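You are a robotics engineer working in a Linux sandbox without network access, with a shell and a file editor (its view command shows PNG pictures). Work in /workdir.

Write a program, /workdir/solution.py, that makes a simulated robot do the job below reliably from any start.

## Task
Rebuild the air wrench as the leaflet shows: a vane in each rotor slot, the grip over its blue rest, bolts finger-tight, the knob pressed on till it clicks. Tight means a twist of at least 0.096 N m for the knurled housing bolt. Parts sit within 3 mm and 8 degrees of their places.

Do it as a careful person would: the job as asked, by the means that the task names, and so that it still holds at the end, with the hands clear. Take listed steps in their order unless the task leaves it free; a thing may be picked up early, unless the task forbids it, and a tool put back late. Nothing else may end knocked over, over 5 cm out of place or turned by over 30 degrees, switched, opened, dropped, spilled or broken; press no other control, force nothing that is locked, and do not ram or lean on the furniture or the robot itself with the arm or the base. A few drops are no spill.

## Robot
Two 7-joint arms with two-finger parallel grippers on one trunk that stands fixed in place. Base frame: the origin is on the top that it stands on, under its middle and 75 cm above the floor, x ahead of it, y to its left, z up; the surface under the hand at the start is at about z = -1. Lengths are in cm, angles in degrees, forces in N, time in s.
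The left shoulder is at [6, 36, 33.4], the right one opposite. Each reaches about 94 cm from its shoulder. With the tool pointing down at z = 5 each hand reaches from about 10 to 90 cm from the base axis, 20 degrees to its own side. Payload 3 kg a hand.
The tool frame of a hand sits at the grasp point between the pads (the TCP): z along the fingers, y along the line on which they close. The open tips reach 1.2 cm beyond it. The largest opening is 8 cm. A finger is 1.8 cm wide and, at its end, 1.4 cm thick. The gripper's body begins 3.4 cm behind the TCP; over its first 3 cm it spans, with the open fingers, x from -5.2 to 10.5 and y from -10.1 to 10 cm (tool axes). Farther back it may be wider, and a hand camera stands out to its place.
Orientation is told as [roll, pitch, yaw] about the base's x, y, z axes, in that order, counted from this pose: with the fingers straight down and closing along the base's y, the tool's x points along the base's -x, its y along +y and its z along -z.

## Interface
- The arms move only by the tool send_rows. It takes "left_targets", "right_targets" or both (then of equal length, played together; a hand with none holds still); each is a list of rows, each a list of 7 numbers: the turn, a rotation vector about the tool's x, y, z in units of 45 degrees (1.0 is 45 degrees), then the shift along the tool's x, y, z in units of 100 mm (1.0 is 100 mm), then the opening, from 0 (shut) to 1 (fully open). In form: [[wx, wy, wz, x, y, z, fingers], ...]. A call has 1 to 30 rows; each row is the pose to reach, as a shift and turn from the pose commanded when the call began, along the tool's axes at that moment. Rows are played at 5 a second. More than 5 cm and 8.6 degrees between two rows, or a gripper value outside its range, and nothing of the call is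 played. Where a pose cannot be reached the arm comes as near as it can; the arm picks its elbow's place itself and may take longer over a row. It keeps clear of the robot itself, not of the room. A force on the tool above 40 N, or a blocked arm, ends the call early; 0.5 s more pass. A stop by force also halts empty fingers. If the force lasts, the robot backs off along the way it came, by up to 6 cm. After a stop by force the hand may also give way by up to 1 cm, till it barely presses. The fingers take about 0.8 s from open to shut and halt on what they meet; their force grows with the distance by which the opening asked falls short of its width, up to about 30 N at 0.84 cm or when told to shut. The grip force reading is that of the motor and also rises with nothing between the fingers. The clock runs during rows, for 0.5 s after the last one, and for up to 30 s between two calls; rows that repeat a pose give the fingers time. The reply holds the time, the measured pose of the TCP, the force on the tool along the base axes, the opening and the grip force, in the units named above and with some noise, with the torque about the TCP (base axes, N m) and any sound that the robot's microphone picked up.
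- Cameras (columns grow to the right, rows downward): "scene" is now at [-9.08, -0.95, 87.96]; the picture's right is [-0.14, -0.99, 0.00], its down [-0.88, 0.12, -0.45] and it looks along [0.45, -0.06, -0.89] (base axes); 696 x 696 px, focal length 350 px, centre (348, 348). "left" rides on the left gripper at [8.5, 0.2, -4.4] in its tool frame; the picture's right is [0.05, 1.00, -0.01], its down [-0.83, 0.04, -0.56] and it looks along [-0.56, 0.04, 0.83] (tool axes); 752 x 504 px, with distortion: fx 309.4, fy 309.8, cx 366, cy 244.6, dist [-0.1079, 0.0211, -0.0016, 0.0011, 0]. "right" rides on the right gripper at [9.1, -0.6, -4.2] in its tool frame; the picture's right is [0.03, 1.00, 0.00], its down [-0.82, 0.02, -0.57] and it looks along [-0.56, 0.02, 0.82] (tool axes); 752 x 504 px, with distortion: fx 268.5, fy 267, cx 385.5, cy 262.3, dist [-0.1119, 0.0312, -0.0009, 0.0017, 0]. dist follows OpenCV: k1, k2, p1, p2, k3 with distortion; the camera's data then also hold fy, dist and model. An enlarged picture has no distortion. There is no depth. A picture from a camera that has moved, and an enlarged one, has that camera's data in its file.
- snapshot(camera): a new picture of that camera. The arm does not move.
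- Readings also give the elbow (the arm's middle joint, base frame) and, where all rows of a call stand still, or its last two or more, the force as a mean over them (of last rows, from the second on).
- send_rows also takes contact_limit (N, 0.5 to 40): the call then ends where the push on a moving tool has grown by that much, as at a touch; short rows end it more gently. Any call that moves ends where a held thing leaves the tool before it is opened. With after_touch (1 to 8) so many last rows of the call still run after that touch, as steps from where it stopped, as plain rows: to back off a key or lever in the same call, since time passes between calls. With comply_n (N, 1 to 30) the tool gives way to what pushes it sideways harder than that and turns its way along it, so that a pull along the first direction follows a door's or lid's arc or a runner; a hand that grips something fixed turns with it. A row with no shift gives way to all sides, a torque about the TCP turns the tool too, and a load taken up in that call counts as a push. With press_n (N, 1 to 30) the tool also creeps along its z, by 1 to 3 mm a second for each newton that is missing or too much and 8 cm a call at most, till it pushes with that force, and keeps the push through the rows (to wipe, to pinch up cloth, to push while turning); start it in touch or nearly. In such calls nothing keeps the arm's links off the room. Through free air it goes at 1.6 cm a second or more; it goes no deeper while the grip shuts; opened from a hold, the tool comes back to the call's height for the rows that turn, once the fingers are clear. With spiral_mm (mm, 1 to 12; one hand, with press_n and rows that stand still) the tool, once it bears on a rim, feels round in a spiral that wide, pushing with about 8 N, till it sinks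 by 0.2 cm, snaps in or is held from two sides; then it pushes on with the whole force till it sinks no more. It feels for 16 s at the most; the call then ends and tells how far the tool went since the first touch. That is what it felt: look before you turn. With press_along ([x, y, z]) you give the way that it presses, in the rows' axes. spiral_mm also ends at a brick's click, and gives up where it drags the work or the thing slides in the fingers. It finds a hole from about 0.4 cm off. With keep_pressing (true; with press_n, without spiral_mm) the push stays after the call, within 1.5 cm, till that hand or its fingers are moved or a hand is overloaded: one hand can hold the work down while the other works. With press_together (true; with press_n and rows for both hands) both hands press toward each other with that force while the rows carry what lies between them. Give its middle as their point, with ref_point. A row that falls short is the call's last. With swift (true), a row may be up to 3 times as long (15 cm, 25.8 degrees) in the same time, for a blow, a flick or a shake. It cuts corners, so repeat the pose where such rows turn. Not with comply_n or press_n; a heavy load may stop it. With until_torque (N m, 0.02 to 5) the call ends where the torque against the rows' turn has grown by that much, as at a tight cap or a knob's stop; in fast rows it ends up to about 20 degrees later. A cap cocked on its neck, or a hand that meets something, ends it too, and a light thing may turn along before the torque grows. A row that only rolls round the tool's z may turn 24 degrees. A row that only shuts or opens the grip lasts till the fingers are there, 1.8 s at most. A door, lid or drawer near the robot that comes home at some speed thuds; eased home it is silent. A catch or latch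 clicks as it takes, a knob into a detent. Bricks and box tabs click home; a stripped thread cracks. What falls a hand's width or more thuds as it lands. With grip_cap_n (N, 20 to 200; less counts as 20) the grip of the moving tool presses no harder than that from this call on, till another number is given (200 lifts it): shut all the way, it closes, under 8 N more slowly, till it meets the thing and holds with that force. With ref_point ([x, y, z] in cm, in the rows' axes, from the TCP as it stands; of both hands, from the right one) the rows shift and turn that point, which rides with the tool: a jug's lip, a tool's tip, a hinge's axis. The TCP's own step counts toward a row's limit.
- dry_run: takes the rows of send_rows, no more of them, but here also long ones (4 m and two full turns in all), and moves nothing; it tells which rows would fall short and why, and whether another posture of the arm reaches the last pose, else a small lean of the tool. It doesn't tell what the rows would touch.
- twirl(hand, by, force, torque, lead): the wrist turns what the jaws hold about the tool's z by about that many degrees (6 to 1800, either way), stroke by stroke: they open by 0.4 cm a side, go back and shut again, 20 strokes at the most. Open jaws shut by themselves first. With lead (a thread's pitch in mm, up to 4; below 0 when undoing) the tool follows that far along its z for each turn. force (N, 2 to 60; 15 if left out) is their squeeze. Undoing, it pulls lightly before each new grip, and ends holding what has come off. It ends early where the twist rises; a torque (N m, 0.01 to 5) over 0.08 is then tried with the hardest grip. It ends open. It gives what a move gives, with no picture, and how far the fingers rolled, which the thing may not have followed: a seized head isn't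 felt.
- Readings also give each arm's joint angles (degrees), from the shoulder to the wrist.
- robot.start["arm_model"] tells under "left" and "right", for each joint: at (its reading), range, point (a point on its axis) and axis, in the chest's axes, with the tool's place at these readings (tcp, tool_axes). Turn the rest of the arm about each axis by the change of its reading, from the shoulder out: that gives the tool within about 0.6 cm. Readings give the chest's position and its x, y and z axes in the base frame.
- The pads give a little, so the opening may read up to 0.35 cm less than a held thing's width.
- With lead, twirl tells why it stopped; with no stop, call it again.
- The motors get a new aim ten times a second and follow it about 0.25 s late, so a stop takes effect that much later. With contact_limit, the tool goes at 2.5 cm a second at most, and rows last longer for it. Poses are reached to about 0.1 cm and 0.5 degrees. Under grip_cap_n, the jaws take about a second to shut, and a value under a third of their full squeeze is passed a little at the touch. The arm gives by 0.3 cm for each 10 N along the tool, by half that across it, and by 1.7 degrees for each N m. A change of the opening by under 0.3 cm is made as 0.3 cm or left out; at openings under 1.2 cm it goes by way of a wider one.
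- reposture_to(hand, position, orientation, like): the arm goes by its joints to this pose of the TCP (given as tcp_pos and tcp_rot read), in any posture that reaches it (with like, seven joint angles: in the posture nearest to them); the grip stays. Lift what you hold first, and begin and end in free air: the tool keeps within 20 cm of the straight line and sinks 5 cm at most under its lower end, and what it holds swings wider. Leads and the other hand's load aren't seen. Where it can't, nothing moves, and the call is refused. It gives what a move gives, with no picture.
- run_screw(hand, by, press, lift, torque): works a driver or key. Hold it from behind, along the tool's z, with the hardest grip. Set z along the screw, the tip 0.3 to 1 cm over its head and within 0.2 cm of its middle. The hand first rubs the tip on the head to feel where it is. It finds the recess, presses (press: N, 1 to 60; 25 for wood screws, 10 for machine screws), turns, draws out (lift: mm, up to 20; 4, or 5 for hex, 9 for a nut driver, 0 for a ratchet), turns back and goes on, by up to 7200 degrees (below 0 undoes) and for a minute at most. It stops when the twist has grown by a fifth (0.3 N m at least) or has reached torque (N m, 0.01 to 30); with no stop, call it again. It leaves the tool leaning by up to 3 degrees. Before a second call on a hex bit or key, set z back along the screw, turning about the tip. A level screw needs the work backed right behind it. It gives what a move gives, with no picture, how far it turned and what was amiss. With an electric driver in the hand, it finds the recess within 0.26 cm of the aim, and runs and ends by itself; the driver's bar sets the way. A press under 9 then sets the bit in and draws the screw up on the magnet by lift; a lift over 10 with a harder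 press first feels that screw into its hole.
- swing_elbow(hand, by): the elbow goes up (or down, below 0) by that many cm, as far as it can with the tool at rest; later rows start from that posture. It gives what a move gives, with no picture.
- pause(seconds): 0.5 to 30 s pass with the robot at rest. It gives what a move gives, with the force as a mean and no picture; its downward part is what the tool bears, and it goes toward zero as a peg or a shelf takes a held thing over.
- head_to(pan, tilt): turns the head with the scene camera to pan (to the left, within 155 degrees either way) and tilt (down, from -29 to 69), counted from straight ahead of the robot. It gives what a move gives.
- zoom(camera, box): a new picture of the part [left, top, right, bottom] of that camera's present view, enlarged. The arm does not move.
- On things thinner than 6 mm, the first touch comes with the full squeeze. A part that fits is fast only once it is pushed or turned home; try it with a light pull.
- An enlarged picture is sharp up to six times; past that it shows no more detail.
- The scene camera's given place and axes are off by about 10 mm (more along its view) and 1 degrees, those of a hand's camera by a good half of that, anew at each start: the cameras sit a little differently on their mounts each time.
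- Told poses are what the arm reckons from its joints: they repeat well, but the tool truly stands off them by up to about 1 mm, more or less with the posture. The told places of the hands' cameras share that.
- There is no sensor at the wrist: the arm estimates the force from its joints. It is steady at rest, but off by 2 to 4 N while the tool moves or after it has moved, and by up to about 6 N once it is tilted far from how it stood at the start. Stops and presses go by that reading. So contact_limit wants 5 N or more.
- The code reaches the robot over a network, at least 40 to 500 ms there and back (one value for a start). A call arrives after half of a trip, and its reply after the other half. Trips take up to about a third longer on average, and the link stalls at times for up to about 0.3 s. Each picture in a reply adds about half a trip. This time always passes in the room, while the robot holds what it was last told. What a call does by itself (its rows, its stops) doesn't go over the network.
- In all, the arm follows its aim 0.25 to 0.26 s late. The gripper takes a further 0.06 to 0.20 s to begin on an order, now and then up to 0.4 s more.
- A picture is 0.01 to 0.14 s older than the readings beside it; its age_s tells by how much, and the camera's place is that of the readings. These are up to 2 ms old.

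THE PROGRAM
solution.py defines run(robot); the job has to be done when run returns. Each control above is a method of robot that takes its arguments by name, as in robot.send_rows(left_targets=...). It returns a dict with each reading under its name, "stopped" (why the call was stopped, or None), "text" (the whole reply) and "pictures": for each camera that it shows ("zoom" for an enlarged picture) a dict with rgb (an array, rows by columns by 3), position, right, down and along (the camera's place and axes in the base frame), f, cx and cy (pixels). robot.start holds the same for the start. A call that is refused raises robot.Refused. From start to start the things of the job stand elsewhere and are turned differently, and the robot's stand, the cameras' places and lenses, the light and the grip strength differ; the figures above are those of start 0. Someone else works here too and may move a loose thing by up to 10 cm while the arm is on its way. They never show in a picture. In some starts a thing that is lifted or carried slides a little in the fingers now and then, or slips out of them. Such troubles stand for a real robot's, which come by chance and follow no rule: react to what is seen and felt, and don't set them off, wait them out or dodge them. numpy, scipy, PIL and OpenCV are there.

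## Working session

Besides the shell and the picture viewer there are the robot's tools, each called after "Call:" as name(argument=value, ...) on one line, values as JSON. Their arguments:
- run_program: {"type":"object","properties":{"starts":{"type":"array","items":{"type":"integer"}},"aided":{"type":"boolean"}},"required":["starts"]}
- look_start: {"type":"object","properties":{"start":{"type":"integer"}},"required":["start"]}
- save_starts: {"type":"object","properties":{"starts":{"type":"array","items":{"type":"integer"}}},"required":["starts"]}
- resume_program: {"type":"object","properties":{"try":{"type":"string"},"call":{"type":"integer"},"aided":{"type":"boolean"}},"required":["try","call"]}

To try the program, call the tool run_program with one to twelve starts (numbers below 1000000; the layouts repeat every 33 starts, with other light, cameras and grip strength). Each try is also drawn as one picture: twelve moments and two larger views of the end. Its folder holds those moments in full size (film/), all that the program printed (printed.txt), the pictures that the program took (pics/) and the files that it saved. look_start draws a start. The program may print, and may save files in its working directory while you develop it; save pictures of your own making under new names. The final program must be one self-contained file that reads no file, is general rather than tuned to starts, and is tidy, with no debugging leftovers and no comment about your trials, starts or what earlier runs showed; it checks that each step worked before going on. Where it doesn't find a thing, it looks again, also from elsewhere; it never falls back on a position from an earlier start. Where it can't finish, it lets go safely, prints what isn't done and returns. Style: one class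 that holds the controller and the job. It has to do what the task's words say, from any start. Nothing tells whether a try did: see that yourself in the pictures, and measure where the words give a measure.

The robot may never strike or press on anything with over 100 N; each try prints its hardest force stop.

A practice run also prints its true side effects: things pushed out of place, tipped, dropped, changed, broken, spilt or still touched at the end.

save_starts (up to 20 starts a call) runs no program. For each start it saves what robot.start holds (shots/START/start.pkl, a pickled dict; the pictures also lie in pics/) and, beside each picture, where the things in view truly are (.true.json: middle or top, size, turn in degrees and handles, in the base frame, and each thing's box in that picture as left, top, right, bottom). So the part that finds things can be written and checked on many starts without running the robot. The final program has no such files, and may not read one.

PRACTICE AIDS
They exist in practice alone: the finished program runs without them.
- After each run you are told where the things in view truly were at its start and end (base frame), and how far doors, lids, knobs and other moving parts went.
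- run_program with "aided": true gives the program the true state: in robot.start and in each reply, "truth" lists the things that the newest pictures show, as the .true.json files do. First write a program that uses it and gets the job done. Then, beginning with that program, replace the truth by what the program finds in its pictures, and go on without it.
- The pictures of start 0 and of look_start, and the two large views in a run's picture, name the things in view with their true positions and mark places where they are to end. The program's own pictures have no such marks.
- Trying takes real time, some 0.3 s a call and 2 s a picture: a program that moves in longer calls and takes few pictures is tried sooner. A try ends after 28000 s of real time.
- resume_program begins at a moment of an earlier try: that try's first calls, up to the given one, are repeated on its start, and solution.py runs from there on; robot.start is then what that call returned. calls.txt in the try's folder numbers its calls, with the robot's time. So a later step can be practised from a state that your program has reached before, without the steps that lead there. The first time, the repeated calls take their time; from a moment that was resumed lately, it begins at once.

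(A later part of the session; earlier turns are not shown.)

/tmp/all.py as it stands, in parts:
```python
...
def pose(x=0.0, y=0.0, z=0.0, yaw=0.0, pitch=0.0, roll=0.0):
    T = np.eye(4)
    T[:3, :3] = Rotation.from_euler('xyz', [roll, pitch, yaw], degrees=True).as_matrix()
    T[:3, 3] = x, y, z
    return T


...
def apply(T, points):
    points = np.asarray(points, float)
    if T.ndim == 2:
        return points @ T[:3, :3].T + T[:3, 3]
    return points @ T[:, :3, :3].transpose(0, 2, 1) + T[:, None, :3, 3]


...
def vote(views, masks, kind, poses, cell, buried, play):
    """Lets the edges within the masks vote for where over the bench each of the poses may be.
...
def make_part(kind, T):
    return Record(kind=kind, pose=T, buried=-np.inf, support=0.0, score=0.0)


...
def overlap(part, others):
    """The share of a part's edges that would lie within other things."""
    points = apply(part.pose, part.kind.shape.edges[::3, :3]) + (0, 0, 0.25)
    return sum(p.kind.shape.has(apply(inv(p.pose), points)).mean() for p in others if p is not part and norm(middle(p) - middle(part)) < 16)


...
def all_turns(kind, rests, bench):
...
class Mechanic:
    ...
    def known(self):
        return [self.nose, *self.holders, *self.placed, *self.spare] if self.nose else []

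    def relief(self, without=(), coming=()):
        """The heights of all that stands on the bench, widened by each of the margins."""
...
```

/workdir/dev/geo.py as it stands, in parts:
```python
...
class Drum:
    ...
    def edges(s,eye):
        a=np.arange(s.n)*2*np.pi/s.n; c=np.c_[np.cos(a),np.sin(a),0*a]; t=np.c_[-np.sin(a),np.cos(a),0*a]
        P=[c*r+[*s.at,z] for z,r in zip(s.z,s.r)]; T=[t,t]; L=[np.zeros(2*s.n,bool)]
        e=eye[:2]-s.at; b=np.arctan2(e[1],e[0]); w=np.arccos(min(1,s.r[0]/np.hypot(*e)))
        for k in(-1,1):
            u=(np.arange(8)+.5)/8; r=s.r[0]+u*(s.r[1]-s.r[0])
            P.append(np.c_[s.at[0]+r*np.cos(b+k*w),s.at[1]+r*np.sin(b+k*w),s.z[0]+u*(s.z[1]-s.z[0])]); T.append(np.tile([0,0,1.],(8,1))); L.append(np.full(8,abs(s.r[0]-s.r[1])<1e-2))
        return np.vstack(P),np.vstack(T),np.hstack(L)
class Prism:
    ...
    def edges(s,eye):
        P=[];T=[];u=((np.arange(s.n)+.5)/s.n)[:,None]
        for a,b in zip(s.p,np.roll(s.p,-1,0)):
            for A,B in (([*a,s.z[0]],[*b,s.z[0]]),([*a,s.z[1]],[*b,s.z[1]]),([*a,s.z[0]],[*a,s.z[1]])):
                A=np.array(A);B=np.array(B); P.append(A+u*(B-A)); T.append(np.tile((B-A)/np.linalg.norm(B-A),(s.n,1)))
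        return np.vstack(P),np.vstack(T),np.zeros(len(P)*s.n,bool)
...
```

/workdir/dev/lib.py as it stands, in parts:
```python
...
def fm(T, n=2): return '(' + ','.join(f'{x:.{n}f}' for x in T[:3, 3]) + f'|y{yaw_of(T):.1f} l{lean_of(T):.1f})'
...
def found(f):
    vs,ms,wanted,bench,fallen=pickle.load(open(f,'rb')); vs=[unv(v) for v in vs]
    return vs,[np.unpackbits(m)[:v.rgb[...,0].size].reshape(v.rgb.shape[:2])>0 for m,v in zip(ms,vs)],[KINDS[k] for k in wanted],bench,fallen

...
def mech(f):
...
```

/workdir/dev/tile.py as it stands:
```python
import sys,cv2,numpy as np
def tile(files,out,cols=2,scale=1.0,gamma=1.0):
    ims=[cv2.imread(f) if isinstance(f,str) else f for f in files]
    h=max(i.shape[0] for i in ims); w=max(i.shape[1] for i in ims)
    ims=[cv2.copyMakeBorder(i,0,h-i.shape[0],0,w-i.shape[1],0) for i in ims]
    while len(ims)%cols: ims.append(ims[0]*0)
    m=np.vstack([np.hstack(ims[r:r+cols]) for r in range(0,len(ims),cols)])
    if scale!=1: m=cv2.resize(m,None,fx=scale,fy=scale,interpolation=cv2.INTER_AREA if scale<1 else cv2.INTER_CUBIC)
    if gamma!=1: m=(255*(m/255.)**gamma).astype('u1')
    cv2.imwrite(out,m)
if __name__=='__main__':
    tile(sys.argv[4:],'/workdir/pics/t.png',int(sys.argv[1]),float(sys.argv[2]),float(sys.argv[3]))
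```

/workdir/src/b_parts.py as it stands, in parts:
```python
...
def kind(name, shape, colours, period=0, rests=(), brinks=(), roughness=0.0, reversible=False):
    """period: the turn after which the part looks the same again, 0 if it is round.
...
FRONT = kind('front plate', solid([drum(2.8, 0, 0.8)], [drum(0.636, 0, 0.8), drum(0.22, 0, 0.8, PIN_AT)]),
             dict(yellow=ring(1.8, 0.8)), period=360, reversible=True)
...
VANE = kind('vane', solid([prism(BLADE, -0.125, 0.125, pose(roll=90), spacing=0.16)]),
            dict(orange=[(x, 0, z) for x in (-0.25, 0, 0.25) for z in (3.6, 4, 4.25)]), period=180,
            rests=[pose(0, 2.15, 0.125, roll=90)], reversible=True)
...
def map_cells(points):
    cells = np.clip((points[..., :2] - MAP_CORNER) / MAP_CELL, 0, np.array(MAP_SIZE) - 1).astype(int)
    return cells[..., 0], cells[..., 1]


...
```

```bash
cd /workdir/dev; export OMP_NUM_THREADS=1; grep -c 'cost=7' ../src/b_parts.py; cat > t33.py <<'E'
from lib import *
vs,ms,k,bench,st=found('../runs/037_start14/g0311.pkl'); m=mech(st)
p=make_part(FRONT,pose(26.3,-2.8,4.3)); h=m.relief()[1]; pts=apply(p.pose,p.kind.shape.edges[::3,:3])
print(bench,(pts[:,2]-h[map_cells(pts)]).min(),overlap(p,m.known()),[(q.kind.name,fm(q.pose,1)) for q in m.spare if q.kind is VANE])
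on_top=[T for level in np.arange(1.2, 16, 1.8) for T in all_turns(FRONT, FRONT.rests, bench + level)]
print([(round(float(s)*1e3,1),fm(T,1)) for s,T in vote(vs,ms,FRONT,on_top,0.12,-np.inf,1.3)[:8]])
E
python3 t33.py
```

```text
1
-0.5697846061534229 1.7707031249999998 0.0 [('vane', '(25.4,-7.9,-0.1|y174.7 l1.4)'), ('vane', '(26.0,-1.0,-0.0|y-3.2 l0.4)'), ('vane', '(25.7,-4.4,-0.0|y-3.2 l0.9)'), ('vane', '(26.3,2.6,-0.0|y175.4 l0.5)'), ('vane', '(26.6,6.0,-0.0|y-0.6 l0.8)'), ('vane', '(26.9,9.5,-0.0|y179.6 l1.5)')]
[(44.2, '(26.4,-2.8,4.2|y0.0 l0.0)'), (44.2, '(26.4,-2.8,4.2|y0.0 l0.0)'), (17.0, '(26.3,-2.4,4.7|y0.0 l0.0)'), (13.1, '(26.5,-2.8,4.7|y0.0 l0.0)'), (10.1, '(26.6,-2.5,4.9|y0.0 l0.0)'), (8.0, '(37.5,-7.2,5.1|y0.0 l0.0)'), (8.0, '(37.5,-7.2,5.1|y0.0 l0.0)'), (8.0, '(37.5,-7.1,4.3|y0.0 l0.0)')]
```

```bash
cd /workdir; wc -l src/*.py; ls dev | head -100; ls runs | tail -20
```

```text
   178 src/a_geometry.py
   284 src/b_parts.py
   493 src/c_vision.py
   438 src/d_robot.py
   658 src/e_job.py
  2051 total
TH.pkl
an
at
base0.py
build.py
e1.py
e10.py
e11.py
e12.py
e13.py
e14.py
e2.py
e3.py
e4.py
e5.py
e6.py
e7.py
e8.py
e9.py
ed.py
geo.py
hooks.py
lean.pkl
lg
lib.py
m1.py
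m2.py
m3.py
m4.py
m5.py
m6.py
nose0.pkl
scene_true.pkl
st.py
t1.py
t10.py
t11.py
t12.py
t13.py
t14.py
t15.py
t16.py
t17.py
t18.py
t19.py
t2.py
t20.py
t21.py
t22.py
t23.py
t24.py
t25.py
t26.py
t27.py
t28.py
t29.py
t3.py
t30.py
t31.py
t32.py
t33.py
t34.py
t4.py
t5.py
t6.py
t7.py
t8.py
t9.py
tile.py
tr
x1.py
x2.py
x3.py
x4.py
x5.py
x6.py
x7.py
x8.py
x9.py
032_start14
032_start15
032_start2
032_start3
032_start5
032_start7
032_start9
033_start2
034_start1
034_start15
035_start15
036_start1
037_start13
037_start14
037_start16
037_start17
037_start18
037_start19
037_start5
037_start9
```

```bash
cd /workdir; cat src/c_vision.py
```

```text
# ---------------------------------------------------------------- pictures
# A view stands at told.pose @ mount.pose: where the robot says, mended by the calibration.

def make_view(rgb, f, centre, told, mount):
    pixels = rgb[::5, ::5].reshape(-1, 3) + 6.0
    grey = np.median(pixels[np.argsort(np.ptp(pixels, axis=1) / pixels.max(1))[:len(pixels) * 2 // 3]], 0)
    return Record(rgb=rgb, tone=20 * np.sqrt(rgb.astype(np.float32) + 8), f=f, centre=np.array(centre),
                  told=Record(pose=told), mount=mount, grey=grey)


def camera_pose(picture):
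    T = pose(*picture['position'])
    T[:3, :3] = Rotation.from_matrix(np.array([picture[k] for k in ('right', 'down', 'along')]).T).as_matrix()
    return T


def eye_of(view):
    return view.told.pose @ view.mount.pose


def project(view, points):
    q = apply(inv(eye_of(view)), points)
    return view.f * q[..., :2] / np.maximum(q[..., 2:], 0.1) + view.centre


def on_plane(view, pixels, z):
    C = eye_of(view)
    rays = np.c_[(pixels - view.centre) / view.f, np.ones(len(pixels))] @ C[:3, :3].T
    return C[:3, 3] + rays * (z - C[2, 3]) / rays[:, 2:]


def sample(image, pixels, how=cv2.INTER_LINEAR):
    return cv2.remap(image, pixels.astype(np.float32), None, how)


def stitch(tiles, f=1500):
    spans = np.array([(np.array([[0, 0], t.rgb.shape[1::-1]]) - t.centre) / t.f for t in tiles]) * f
    centre = -spans.min((0, 1))
    size = tuple(int(n) - 2 for n in spans.max((0, 1)) + centre)
    total = weight = 0
    for t in tiles:
        warp = np.c_[np.eye(2) * f / t.f, centre - t.centre * f / t.f]
        fade = np.outer(*(np.bartlett(n + 2)[1:-1] for n in t.rgb.shape[:2])).astype(np.float32)
        total = total + cv2.warpAffine(t.rgb * fade[..., None], warp, size)
        weight = weight + cv2.warpAffine(fade, warp, size)
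    rgb = (total / (weight[..., None] + 1e-12)).round().astype(np.uint8)
    return make_view(rgb, f, centre, tiles[0].told.pose, tiles[0].mount)


def is_colour(rgb, grey, name):
    """Which pixels have the named colour, judged against the grey of the bench."""
    hue, saturation, value = cv2.split(cv2.cvtColor((rgb + np.float32(6)) / np.float32(grey), cv2.COLOR_RGB2HSV))
    if name in ('dark', 'black'):
        return (value < (0.72 if name == 'dark' else 0.5)) & (saturation < 0.4)
    if name == 'steel':
        return saturation < 0.3
    usual, spread, least = dict(red=(7, 23, 0.27), orange=(22, 24, 0.42), yellow=(43, 21, 0.27), wood=(38, 30, 0.17),
                                teal=(186, 22, 0.27), blue=(214, 22, 0.27))[name]
    return (abs(wrap(hue - usual)) < spread) & (saturation > least)


def coloured(view, points, name):
    return is_colour(sample(view.rgb, project(view, points)[None]), view.grey, name).mean()


def colour_share(views, kind, T):
    return float(np.mean([coloured(view, apply(T, points), name) for view in views for name, points in kind.colours.items()] or 1))


def edge_profiles(view, P, directions, reach, by_colour):
    """Looks across each model edge and rates the picture's edges that lie within reach of it."""
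    C = eye_of(view)
    uv = project(view, P)
    inside = ((uv > 4) & (uv < np.array(view.rgb.shape[1::-1]) - 5)).all(1)
    if inside.sum() < 3:
        return None
    P, uv = P[inside], uv[inside]
    scale = view.f / ((P - C[:3, 3]) @ C[:3, 2])
    along = (project(view, P + 0.01 * directions[inside]) - uv) / 0.01
    length = np.minimum(norm(along, axis=1) / scale, 1)
    along = unit(along)
    across = along[:, ::-1] * (-1, 1)
    span = max(reach * scale.mean(), 2.0)
    step = max(0.25, span / 60)
    offsets = np.arange(-span - 7, span + 7, step)
    pixels = uv[:, None] + across[:, None] * offsets[:, None]
    strips = np.array([sample(view.tone, pixels + k * along[:, None], cv2.INTER_CUBIC) for k in range(-2, 3)])
    if by_colour:
        grey = unit(np.sqrt(view.grey))
        strips = 0.7 * (strips - (strips @ grey)[..., None] * grey)
    sharp, soft = (norm(gaussian_filter1d(strips.mean(0), blur / step, axis=1, order=1, mode='nearest'), axis=2) / step
                   for blur in (0.9, 3))
    slope = 1.6 * np.maximum(sharp - soft, 0)
    askew = norm(gaussian_filter1d(strips[3:].sum(0) - strips[:2].sum(0), 0.9 / step, axis=1), axis=2) / 6
    rating = slope ** 2 / (slope ** 2 + 12 * askew ** 2 + 9)
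    rating[:, 1:-1] *= (sharp[:, 1:-1] > sharp[:, :-2]) & (sharp[:, 1:-1] >= sharp[:, 2:])
    rating[:, abs(offsets) > span + 3] = 0
    best = np.argsort(-rating, axis=1)[:, :8]
    pull = np.c_[across, -(across * (uv - view.centre)).sum(1) / view.f] * scale[:, None] @ C[:3, :3].T
    return Record(points=P, pull=pull, offsets=offsets[best], rating=np.take_along_axis(rating, best, 1),
                  length=length, span=np.full(len(P), span))


def loose(owner, shift, turn, about=None):
    """Lets fit() move a pose by about this much, along and about the axes of a given frame."""
    spread = np.r_[np.broadcast_to(shift, 3), np.broadcast_to(turn, 3)] + 1e-5
    return Record(owner=owner, spread=spread, frame=np.eye(4) if about is None else inv(owner.pose) @ about)


def fit(views, parts, freedoms, reach, hiders=()):
    """Moves the freed poses until the parts' edges lie on the pictures' edges.

    Leaves with each part its support: the share of its edges that is borne out, in all and by each picture.
    """
    stiffness = np.concatenate([f.spread for f in freedoms]) ** -2.0
    moved = np.zeros(len(stiffness))
    edges = {}
    for span in [*np.geomspace(reach, 0.03, max(2, int(np.log2(reach / 0.03)) + 1)), 0.03]:
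        strips, rows, owners = [], [], []
        for part in parts:
            part.support, part.supports = 0.0, np.zeros(len(views))
        for number, view in enumerate(views):
            C = eye_of(view)
            for index, part in enumerate(parts):
                if (id(view), index) not in edges or any(f.owner is part for f in freedoms):
                    others = [h for h in hiders if h is not part]
                    edges[id(view), index] = seen_edges(part.kind.shape, part.pose, C[:3, 3], others)
                P, directions = edges[id(view), index]
                bare = P[:, 2] > part.buried
                strip = edge_profiles(view, P[bare], directions[bare], max(span, part.kind.roughness),
                                      by_colour=part.kind is VANE and span > 0.11)
                if strip is None:
                    continue
                J = np.zeros((len(strip.points), len(stiffness)))
                for k, f in enumerate(freedoms):
                    if any(f.owner is o for o in (part, view.told, view.mount)):
                        W = (C if f.owner is view.mount else f.owner.pose) @ f.frame
                        lever = np.radians(np.cross(strip.points - W[:3, 3], strip.pull))
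                        sign = 1 if f.owner is part else -1
                        J[:, 6 * k:6 * k + 6] = sign * np.c_[strip.pull @ W[:3, :3], lever @ W[:3, :3]]
                strips.append(strip)
                rows.append(J)
                owners.append(np.full(len(J), index * len(views) + number))
        if not strips:
            return
        J, owners = np.vstack(rows), np.concatenate(owners)
        offsets, rating, length, spans = (np.concatenate([getattr(s, k) for s in strips])
                                          for k in ('offsets', 'rating', 'length', 'span'))
        step = np.zeros(len(stiffness))
        for narrowing in np.geomspace(0.7, 0.17, 20):
            width = np.maximum(spans * narrowing, 0.8)
            gaps = offsets - (J @ step)[:, None]
            odds = rating * np.exp(-0.5 * (gaps / width[:, None]) ** 2)
            total = odds.sum(1)
            weight = length * total / (total + 0.3) / (1 + width ** 2)
            gaps = (odds * gaps).sum(1) / (total + 1e-9)
            step += np.linalg.solve(J.T @ (J * weight[:, None]) + np.diag(stiffness),
                                    J.T @ (weight * gaps) - stiffness * (moved + step))
        moved += step
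        for f, s in zip(freedoms, step.reshape(-1, 6)):
            f.owner.pose = f.owner.pose @ f.frame @ twist(s[:3], s[3:]) @ inv(f.frame)
        borne, shown = (np.bincount(owners, w, len(parts) * len(views)).reshape(len(parts), -1)
                        for w in (length * odds.max(1), length))
        for part, some, all_ in zip(parts, borne, shown):
            part.support, part.supports = some.sum() / (all_.sum() + 3), some / (all_ + 3)


def best_fit(views, part, starts, freedom, hiders):
    """Fits a part from several starts, and from more of them the less the pictures bear it out."""
    best = 0.0, part.pose
    for count, part.pose in enumerate(starts):
        fit(views, [part], [freedom], 0.4, hiders)
        best = max(best, (part.support + 0.05 * (count == 0), part.pose), key=lambda b: b[0])
        if count >= 4 and best[0] > 0.5 - 0.003 * count:
            break
    part.pose = best[1]
    fit(views, [part], [freedom], 0.1, hiders)
    if part.kind in KEYED and lean_of(part.pose) < 45:
        best = part.support, part.pose
        find_turn(views, part)
        fit(views, [part], [freedom], 0.1, hiders)
        part.support, part.pose = max(best, (part.support - 0.005, part.pose), key=lambda b: b[0])


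def find_turn(views, part):
    """Turns a round part about its axis to where its holes or slots show."""
    P, directions = seen_edges(part.kind.shape, np.eye(4), np.array([0, 0, 60.0]))
    telling = abs((unit(P * (1, 1, 0)) * directions).sum(1)) > 0.3
    telling &= P[:, 2] > P[telling, 2].max() - 0.05
    turns = np.array([part.pose @ pose(yaw=a) for a in np.arange(-part.kind.period / 2, part.kind.period / 2, 0.5)])
    P, Q = apply(turns, P[telling]), apply(turns, P[telling] + 0.01 * directions[telling])
    score = 0
    for view in views:
        uv = project(view, P)
        across = unit(project(view, Q) - uv)[..., ::-1] * (-1, 1)
        across *= max(1.0, 0.04 * view.f / norm(eye_of(view)[:3, 3] - part.pose[:3, 3]))
        tone = cv2.GaussianBlur(view.tone, (0, 0), 1)
        contrast = norm(sample(tone, uv + across) - sample(tone, uv - across), axis=2)
        score = score + (contrast / (contrast + 15)).mean(1)
    part.pose = turns[np.argmax(score)]


def edge_rays(view, mask, z, cell):
    """The rays to the edges within a mask, and the planes through the eye in which those edges lie."""
    C = eye_of(view)
    zoom = min(1.0, 1.3 * (C[2, 3] - z) / view.f / cell)
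    tone = cv2.GaussianBlur(cv2.resize(view.tone, None, fx=zoom, fy=zoom, interpolation=cv2.INTER_AREA), (0, 0), 0.7)
    gx, gy = (cv2.Scharr(tone, cv2.CV_32F, *order).astype(np.int16) for order in ((1, 0), (0, 1)))
    mask = cv2.resize(mask.astype(np.uint8), tone.shape[1::-1], interpolation=cv2.INTER_NEAREST)
    v, u = np.nonzero(cv2.Canny(gx, gy, 90, 170, L2gradient=True) * mask)
    channel = np.hypot(gx[v, u], gy[v, u]).argmax(1)
    across = unit(np.c_[gx[v, u, channel], gy[v, u, channel]].astype(float))
    xy = ((np.c_[u, v] + 0.5) / zoom - 0.5 - view.centre) / view.f
    planes = (unit(np.c_[across, -(across * xy).sum(1)]) @ C[:3, :3].T).astype(np.float32)
    rays = np.c_[xy, np.ones(len(xy))] @ C[:3, :3].T
    return Record(eye=C[:3, 3], planes=planes, slopes=rays[:, :2] / np.minimum(rays[:, 2:], -0.2))


def vote(views, masks, kind, poses, cell, buried, play):
    """Lets the edges within the masks vote for where over the bench each of the poses may be.

    With much play in height, each picture votes by itself, and the height is where the pictures agree.
    """
    z, margin = poses[0][2, 3], norm(kind.shape.edges[:, :3], axis=1).max() + 1
    sights = [edge_rays(view, mask, z, cell) for view, mask in zip(views, masks)]
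    ground = np.vstack([s.eye[:2] + s.slopes * (z - s.eye[2]) for s in sights])
    if len(ground) < 10:
        return []
    corner, centre = ground.min(0) - margin, np.median(ground, 0)
    size = ((ground.max(0) + margin - corner) / cell).astype(int)

    def tally(sight, T):
        eye = sight.eye - (*centre, 0)
        P, directions = seen_edges(kind.shape, T, eye, every=1 + len(kind.shape.edges) // 300)
        P, directions = P[P[:, 2] > buried], directions[P[:, 2] > buried]
        slant = norm(np.cross(directions, unit(eye - P)), axis=1)
        i, j = np.nonzero(abs(sight.planes @ (directions / slant[:, None]).T.astype(np.float32)) < 0.16)
        cells = ((sight.eye[:2] + sight.slopes[i] * (P[j, 2:] - sight.eye[2]) - P[j, :2] - corner) / cell).astype(int)
        on_grid = ((cells >= 0) & (cells < size)).all(1)
        votes = np.bincount(np.ravel_multi_index(cells[on_grid].T, size), slant[j[on_grid]] / slant.sum(), size.prod())
        return cv2.GaussianBlur(votes.reshape(size).astype(np.float32), (5, 5), 0.8)

    def peaks(votes):
        for _ in range(min(3 + 250 // len(poses), 60)):
            _, score, _, (b, a) = cv2.minMaxLoc(votes)
            yield score, corner + cell * np.array([a + 0.5, b + 0.5])
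            cv2.circle(votes, (b, a), int(0.8 / cell), 0, -1)

    def votes_for(places, level, eye, votes):
        spots = eye[:2] + (places - eye)[:, :2] * (eye[2] - level) / (eye[2] - places[:, 2:])
        return votes[tuple(np.clip((spots - corner) / cell, 0, size - 1).astype(int).T)]

    found = []
    for T in poses:
        x, y, level = apply(T, (0, 0, kind.height / 2))
        T = pose(-x, -y) @ T
        tallies = [tally(sight, T) for sight in sights]
        if play < 1 or len(views) == 1:
            found += [(score, pose(*spot) @ T) for score, spot in peaks(sum(tallies))]
            continue
        for sight, votes in zip(sights, tallies):
            for _, spot in peaks(votes.copy()):
                ray = sight.eye - (*spot, level)
                places = (*spot, level) + np.outer(np.arange(-play, play, cell / 2), ray / ray[2])
                scores = np.prod([votes_for(places, level, s.eye, v) for s, v in zip(sights, tallies)], 0)
                found.append((scores.max(), pose(*places[scores.argmax()] - (0, 0, level)) @ T))
    return sorted(found, key=lambda f: -f[0])


def make_part(kind, T):
    return Record(kind=kind, pose=T, buried=-np.inf, support=0.0, score=0.0)


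def middle(part):
    return apply(part.pose, (0, 0, part.kind.height / 2))


def skin(part):
    return apply(part.pose, part.kind.shape.skin)


def overlap(part, others):
    """The share of a part's edges that would lie within other things."""
    points = apply(part.pose, part.kind.shape.edges[::3, :3]) + (0, 0, 0.25)
    return sum(p.kind.shape.has(apply(inv(p.pose), points)).mean() for p in others if p is not part and norm(middle(p) - middle(part)) < 16)


def surroundings(part):
    """Points around what shows of a part."""
    points = apply(part.pose, part.kind.shape.edges[:, :3])
    return (thinned(points[points[:, 2] > part.buried], 0.5)[:, None] + ring(1.2, 0)).reshape(-1, 3)


def settle(views, part, reach, play, hiders):
    """Fits a part that rests on the bench or on something else. With much play in height, it may also lean any way."""
    lean = 10 if play >= 1 and len(views) > 1 else 6 if part.kind is HOUSING else 3 if part.kind in THIN or lean_of(part.pose) > 3 else 0.5
    frame = pose(*middle(part))
    spread = (1, 1, max(play, 0.2 * (part.kind is HOUSING))), (lean, lean, 10)
    fit(views, [part], [loose(part, *spread, frame)], reach, hiders)
    if part.kind is HOUSING:
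        turn = max((0, 120, 240), key=lambda a: colour_share(views, HOUSING, part.pose @ pose(yaw=a)) + 0.1 * (a == 0))
        part.pose = part.pose @ pose(yaw=turn)
    if part.kind in KEYED:
        if abs(part.pose[2, 2]) > 0.7:
            find_turn(views, part)
        else:
            fit(views, [part], [loose(part, 0.05, (0.5, 0.5, 20))], 0.4, hiders)
        fit(views, [part], [loose(part, *spread, frame)], 0.15, hiders)


def all_turns(kind, rests, bench):
    poses = []
    for rest in rests:
        if 45 < lean_of(rest) < 135:
            yaws = range(0, 360, 4 if kind in THIN else 6)
        elif kind in (FRONT, REAR, CYLINDER):
            yaws = range(0, 360, 45 if kind is CYLINDER else 360)
        else:
            yaws = range(0, kind.period or 1, 12 if kind in (VANE, ROTOR) else 2 if kind in (RACK, BLOCK) else 6)
        poses += [pose(z=bench, yaw=a) @ rest for a in yaws]
    return poses


def tumbles(kind, height):
    """Poses that point every way, with their middle at that height."""
    step, poses = 9 if kind in THIN else 15, []
    spins = range(0, kind.period, 20 if kind is not VANE else 30) if kind in (VANE, ROTOR, COVER, HOUSING) else (0,)
    for lean in range(0, 91 if kind.reversible else 181, step):
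        for yaw in np.linspace(0, 360, int(360 / step * np.sin(np.radians(lean))) + 1, endpoint=False):
            poses += [pose(z=height, yaw=yaw, pitch=lean) @ pose(z=-kind.height / 2, yaw=spin) for spin in spins]
    return poses


def search(views, masks, kind, poses, cell, tries, buried=-np.inf, play=0.05, likelihood=lambda part: 1, hiders=()):
    """The likeliest places of a kind of part within the masks, the best first."""
    seeds, found = [], []
    votes = [(score * likelihood(make_part(kind, T)), T) for score, T in vote(views, masks, kind, poses, cell, buried, play)[:1500]]
    for score, T in sorted(votes, key=lambda v: -v[0]):
        if any(norm(T[:3, 3] - S[:3, 3]) < 0.6 and norm(T[:3, 2] - S[:3, 2]) < 0.3
               and (kind not in (NOSE, HOUSING, VANE) or norm(T[:3, 0] - S[:3, 0]) < 0.3) for S in seeds):
            continue
        if score and colour_share(views, kind, T) > 0.3:
            seeds.append(T)
        if len(seeds) == tries:
            break
    for T in seeds:
        part = make_part(kind, T)
        part.buried = buried
        settle(views, part, max(2 * cell, 0.25, 0.4 * (play >= 1)), play, hiders)
        part.score = part.supports.prod() ** (1 / len(views)) * colour_share(views, kind, part.pose) * likelihood(part)
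        found.append(part)
    distinct = []
    for part in sorted(found, key=lambda p: -p.score):
        if all(norm(middle(part) - middle(other)) > 1.5 for other in distinct):
            distinct.append(part)
    return distinct


def patch(view, points):
    """The part of a picture that the hull of the points covers."""
    mask = np.zeros(view.rgb.shape[:2], np.uint8)
    ahead = points[apply(inv(eye_of(view)), points)[:, 2] > 3]
    if len(ahead):
        cv2.fillConvexPoly(mask, cv2.convexHull(np.clip(project(view, ahead), -3e4, 3e4).astype(np.int32)), 1)
    return mask > 0


def outline(view, points, margin=0.25):
    """The part of a picture that a close swarm of points covers."""
    mask = np.zeros(view.rgb.shape[:2], np.uint8)
    u, v = np.clip(project(view, points), 0, np.array(mask.shape[::-1]) - 1).T
    mask[v.astype(int), u.astype(int)] = 1
    return grow(mask, margin * view.f / norm(eye_of(view)[:3, 3] - points.mean(0))) > 0


def grow(image, radius):
    size = 2 * int(round(radius)) + 1
    return cv2.dilate(image, cv2.getStructuringElement(cv2.MORPH_ELLIPSE, (size, size)))


def zones_of(kind, views, masks, bench):
    """The masks, cut down to the colour that a kind of part has."""
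    for name in {'red', 'orange', 'wood'} & set(kind.colours):
        masks = [mask & (grow(is_colour(view.rgb, view.grey, name).astype(np.uint8), 0.4 * view.f / (eye_of(view)[2, 3] - bench)) > 0)
                 for view, mask in zip(views, masks)]
    return masks


def find_parts(views, masks, wanted, bench, holder=None):
    """Finds the wanted kinds on the bench or in a holder, the plainest first, so that their edges cannot mislead later on."""
    found = []
    cell = max(0.08, 2 * (eye_of(views[0])[2, 3] - bench) / views[0].f)
    for kind in (BLOCK, RACK, HOUSING, COVER, CYLINDER, FRONT, REAR, BEARING, KNOB, ROTOR, VANE, BOLT, PIN):
        count = sum(k is kind for k in wanted)
        for rests in (kind.rests[:1], [] if holder else kind.rests[1:]):
            if not count or not rests:
                continue
            poses, buried = all_turns(kind, rests, bench), bench + holder.kind.height + 0.1 if holder else -np.inf
            if kind is VANE and holder:
                poses = [raised(T, 0.55) for T in poses if abs(wrap(yaw_of(T) - yaw_of(holder.pose), 180)) > 75]
            for part in search(views, zones_of(kind, views, masks, bench), kind, poses, cell, 8 + 3 * count, buried)[:count]:
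                if part.score > (0.24 if len(views) > 1 else 0.29):
                    found.append(part)
                    masks = [mask & ~outline(view, skin(part)) for view, mask in zip(views, masks)]
                    count -= 1
    return found


def end_contrast(views, part):
    """How plainly a thin part stops at both its ends, as a mere edge of something bigger would not."""
    steps, contrasts = np.array([0.35, 0.5, 0.65]), []
    for end in (0, part.kind.height):
        sides = np.array([apply(part.pose, lattice((-0.1, 0.1), (-0.1, 0.1), end + way * steps)) for way in (-1, 1)])
        tones = np.array([sample(view.tone, project(view, sides)) for view in views])
        in_picture = tones.max(3).min((1, 2)) > 57
        contrasts.append((norm(tones[:, 0] - tones[:, 1], axis=2).mean(1) * in_picture).mean())
    return min(contrasts)


def flank_contrast(views, vane):
    """How much redder a vane is than what lies on either side of it, as a mere strip of wood would not be."""
    spine, gains = apply(vane.pose, lattice(0, 0, np.linspace(0.4, 3.9, 12))), []
    for view in views:
        aside = 0.8 * unit(np.cross(vane.pose[:3, 2], eye_of(view)[:3, 3] - middle(vane)))
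        rgb = (sample(view.rgb, project(view, np.array([spine - aside, spine, spine + aside]))) + 6.0) / view.grey
        left, own, right = np.median(rgb[..., 0] / rgb.sum(2), 1)
        gains.append(own - max(left, right))
    return np.mean(gains)


def plainness(views, part):
    ends = end_contrast(views, part) / 40 if part.kind in THIN else 1
    return np.clip(min(ends, flank_contrast(views, part) / 0.08 if part.kind is VANE else 1), 0, 1)


def find_stray(views, masks, kind, bench, likelihood):
    """Finds a part that may lie on the bench, lean on something or lie on top of it."""
    zones, found = zones_of(kind, views, masks, bench), []
    on_top = [T for level in np.arange(1.2, 16, 1.8) for T in all_turns(kind, kind.rests, bench + level)]
    anyhow = [(poses, 1.3) for poses in (tumbles(kind, bench + 1.3), on_top, tumbles(kind, bench + 3.7))] * (len(views) > 1)
    for poses, play in [(all_turns(kind, [rest], bench), 0.05) for rest in kind.rests] + anyhow:
        found += search(views, zones, kind, poses, 0.12, 14, play=play, likelihood=lambda part: likelihood(part) * plainness(views, part))
        if any(part.score > 0.55 for part in found):
            break
    return sorted(found, key=lambda part: -part.score)[:1]


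def odd_spots(view, mask, bench, before=None):
    """Places on the bench where the mask holds the most sharp edges, or the most that an earlier picture lacks."""
    now, then = (norm(cv2.GaussianBlur(v.tone, (0, 0), 1) - cv2.GaussianBlur(v.tone, (0, 0), 3), axis=2) for v in (view, before or view))
    if before:
        now -= grow(cv2.resize(then, now.shape[::-1]), 2)
    busy, pixels = cv2.GaussianBlur(np.clip(now - 8, 0, 10) * mask, (0, 0), 20), []
    for _ in range(4):
        pixels.append(cv2.minMaxLoc(busy)[3])
        cv2.circle(busy, pixels[-1], 100, 0, -1)
    return list(on_plane(view, np.array(pixels), bench))


def find_leaflet(view, bench):
    """The corners of the standing leaflet, from the long bright edge on which it stands."""
    x, y = np.meshgrid(np.arange(-16, 14, 0.2), np.arange(-55, 55, 0.25), indexing='ij')
    light = cv2.GaussianBlur(view.tone.mean(2), (0, 0), 1.5)
    best = 0, None
    for yaw in np.arange(-30, 30, 0.4):
        T = pose(54, 0, bench, yaw)
        flat = sample(light, project(view, apply(T, np.stack([x, y, 0 * x], -1))))
        rise = np.minimum(flat[3:-1], flat[4:]) - flat[:-4]
        rise = np.where(rise > 14, np.minimum(rise, 60), -250)
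        total = np.cumsum(rise, 1)
        run = total - np.minimum.accumulate(total, 1)
        row, end = np.unravel_index(run.argmax(), run.shape)
        start = total[row, :end + 1].argmin()
        if 30 < y[0, end] - y[0, start] < 55 and run[row, end] > best[0]:
            width = y[0, end] - y[0, start]
            best = run[row, end], apply(T, [(x[row, 0] + back * width, side, up * width)
                                            for back, up in ((-0.008, 0), (0.23, 0.65), (0.475, 0))
                                            for side in (y[0, start] - 0.5, y[0, end] + 0.5)])
    return best[1]


def find_wood(view, mask, bench):
    """Points that cover the wooden things: as high over each spot as their outline allows."""
    wood = cv2.morphologyEx((is_colour(cv2.blur(view.rgb, (3, 3)), view.grey, 'wood') & mask).astype(np.uint8),
                            cv2.MORPH_OPEN, np.ones((3, 3)))
    wood = cv2.morphologyEx(wood, cv2.MORPH_CLOSE, np.ones((21, 21)))
    wood = cv2.morphologyEx(wood, cv2.MORPH_OPEN, np.ones((17, 17)))
    grid = np.stack(np.meshgrid(np.arange(0, 70, 0.15), np.arange(-60, 60, 0.15), bench), -1)[:, :, 0]
    levels = np.linspace(0.7, 3.1, 5)
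    filled = np.cumprod([sample(wood, project(view, grid + (0, 0, z))) for z in levels], 0).sum(0).astype(int)
    return grid[filled > 0] + np.outer(levels[np.minimum(filled[filled > 0], 4)], (0, 0, 1))
```

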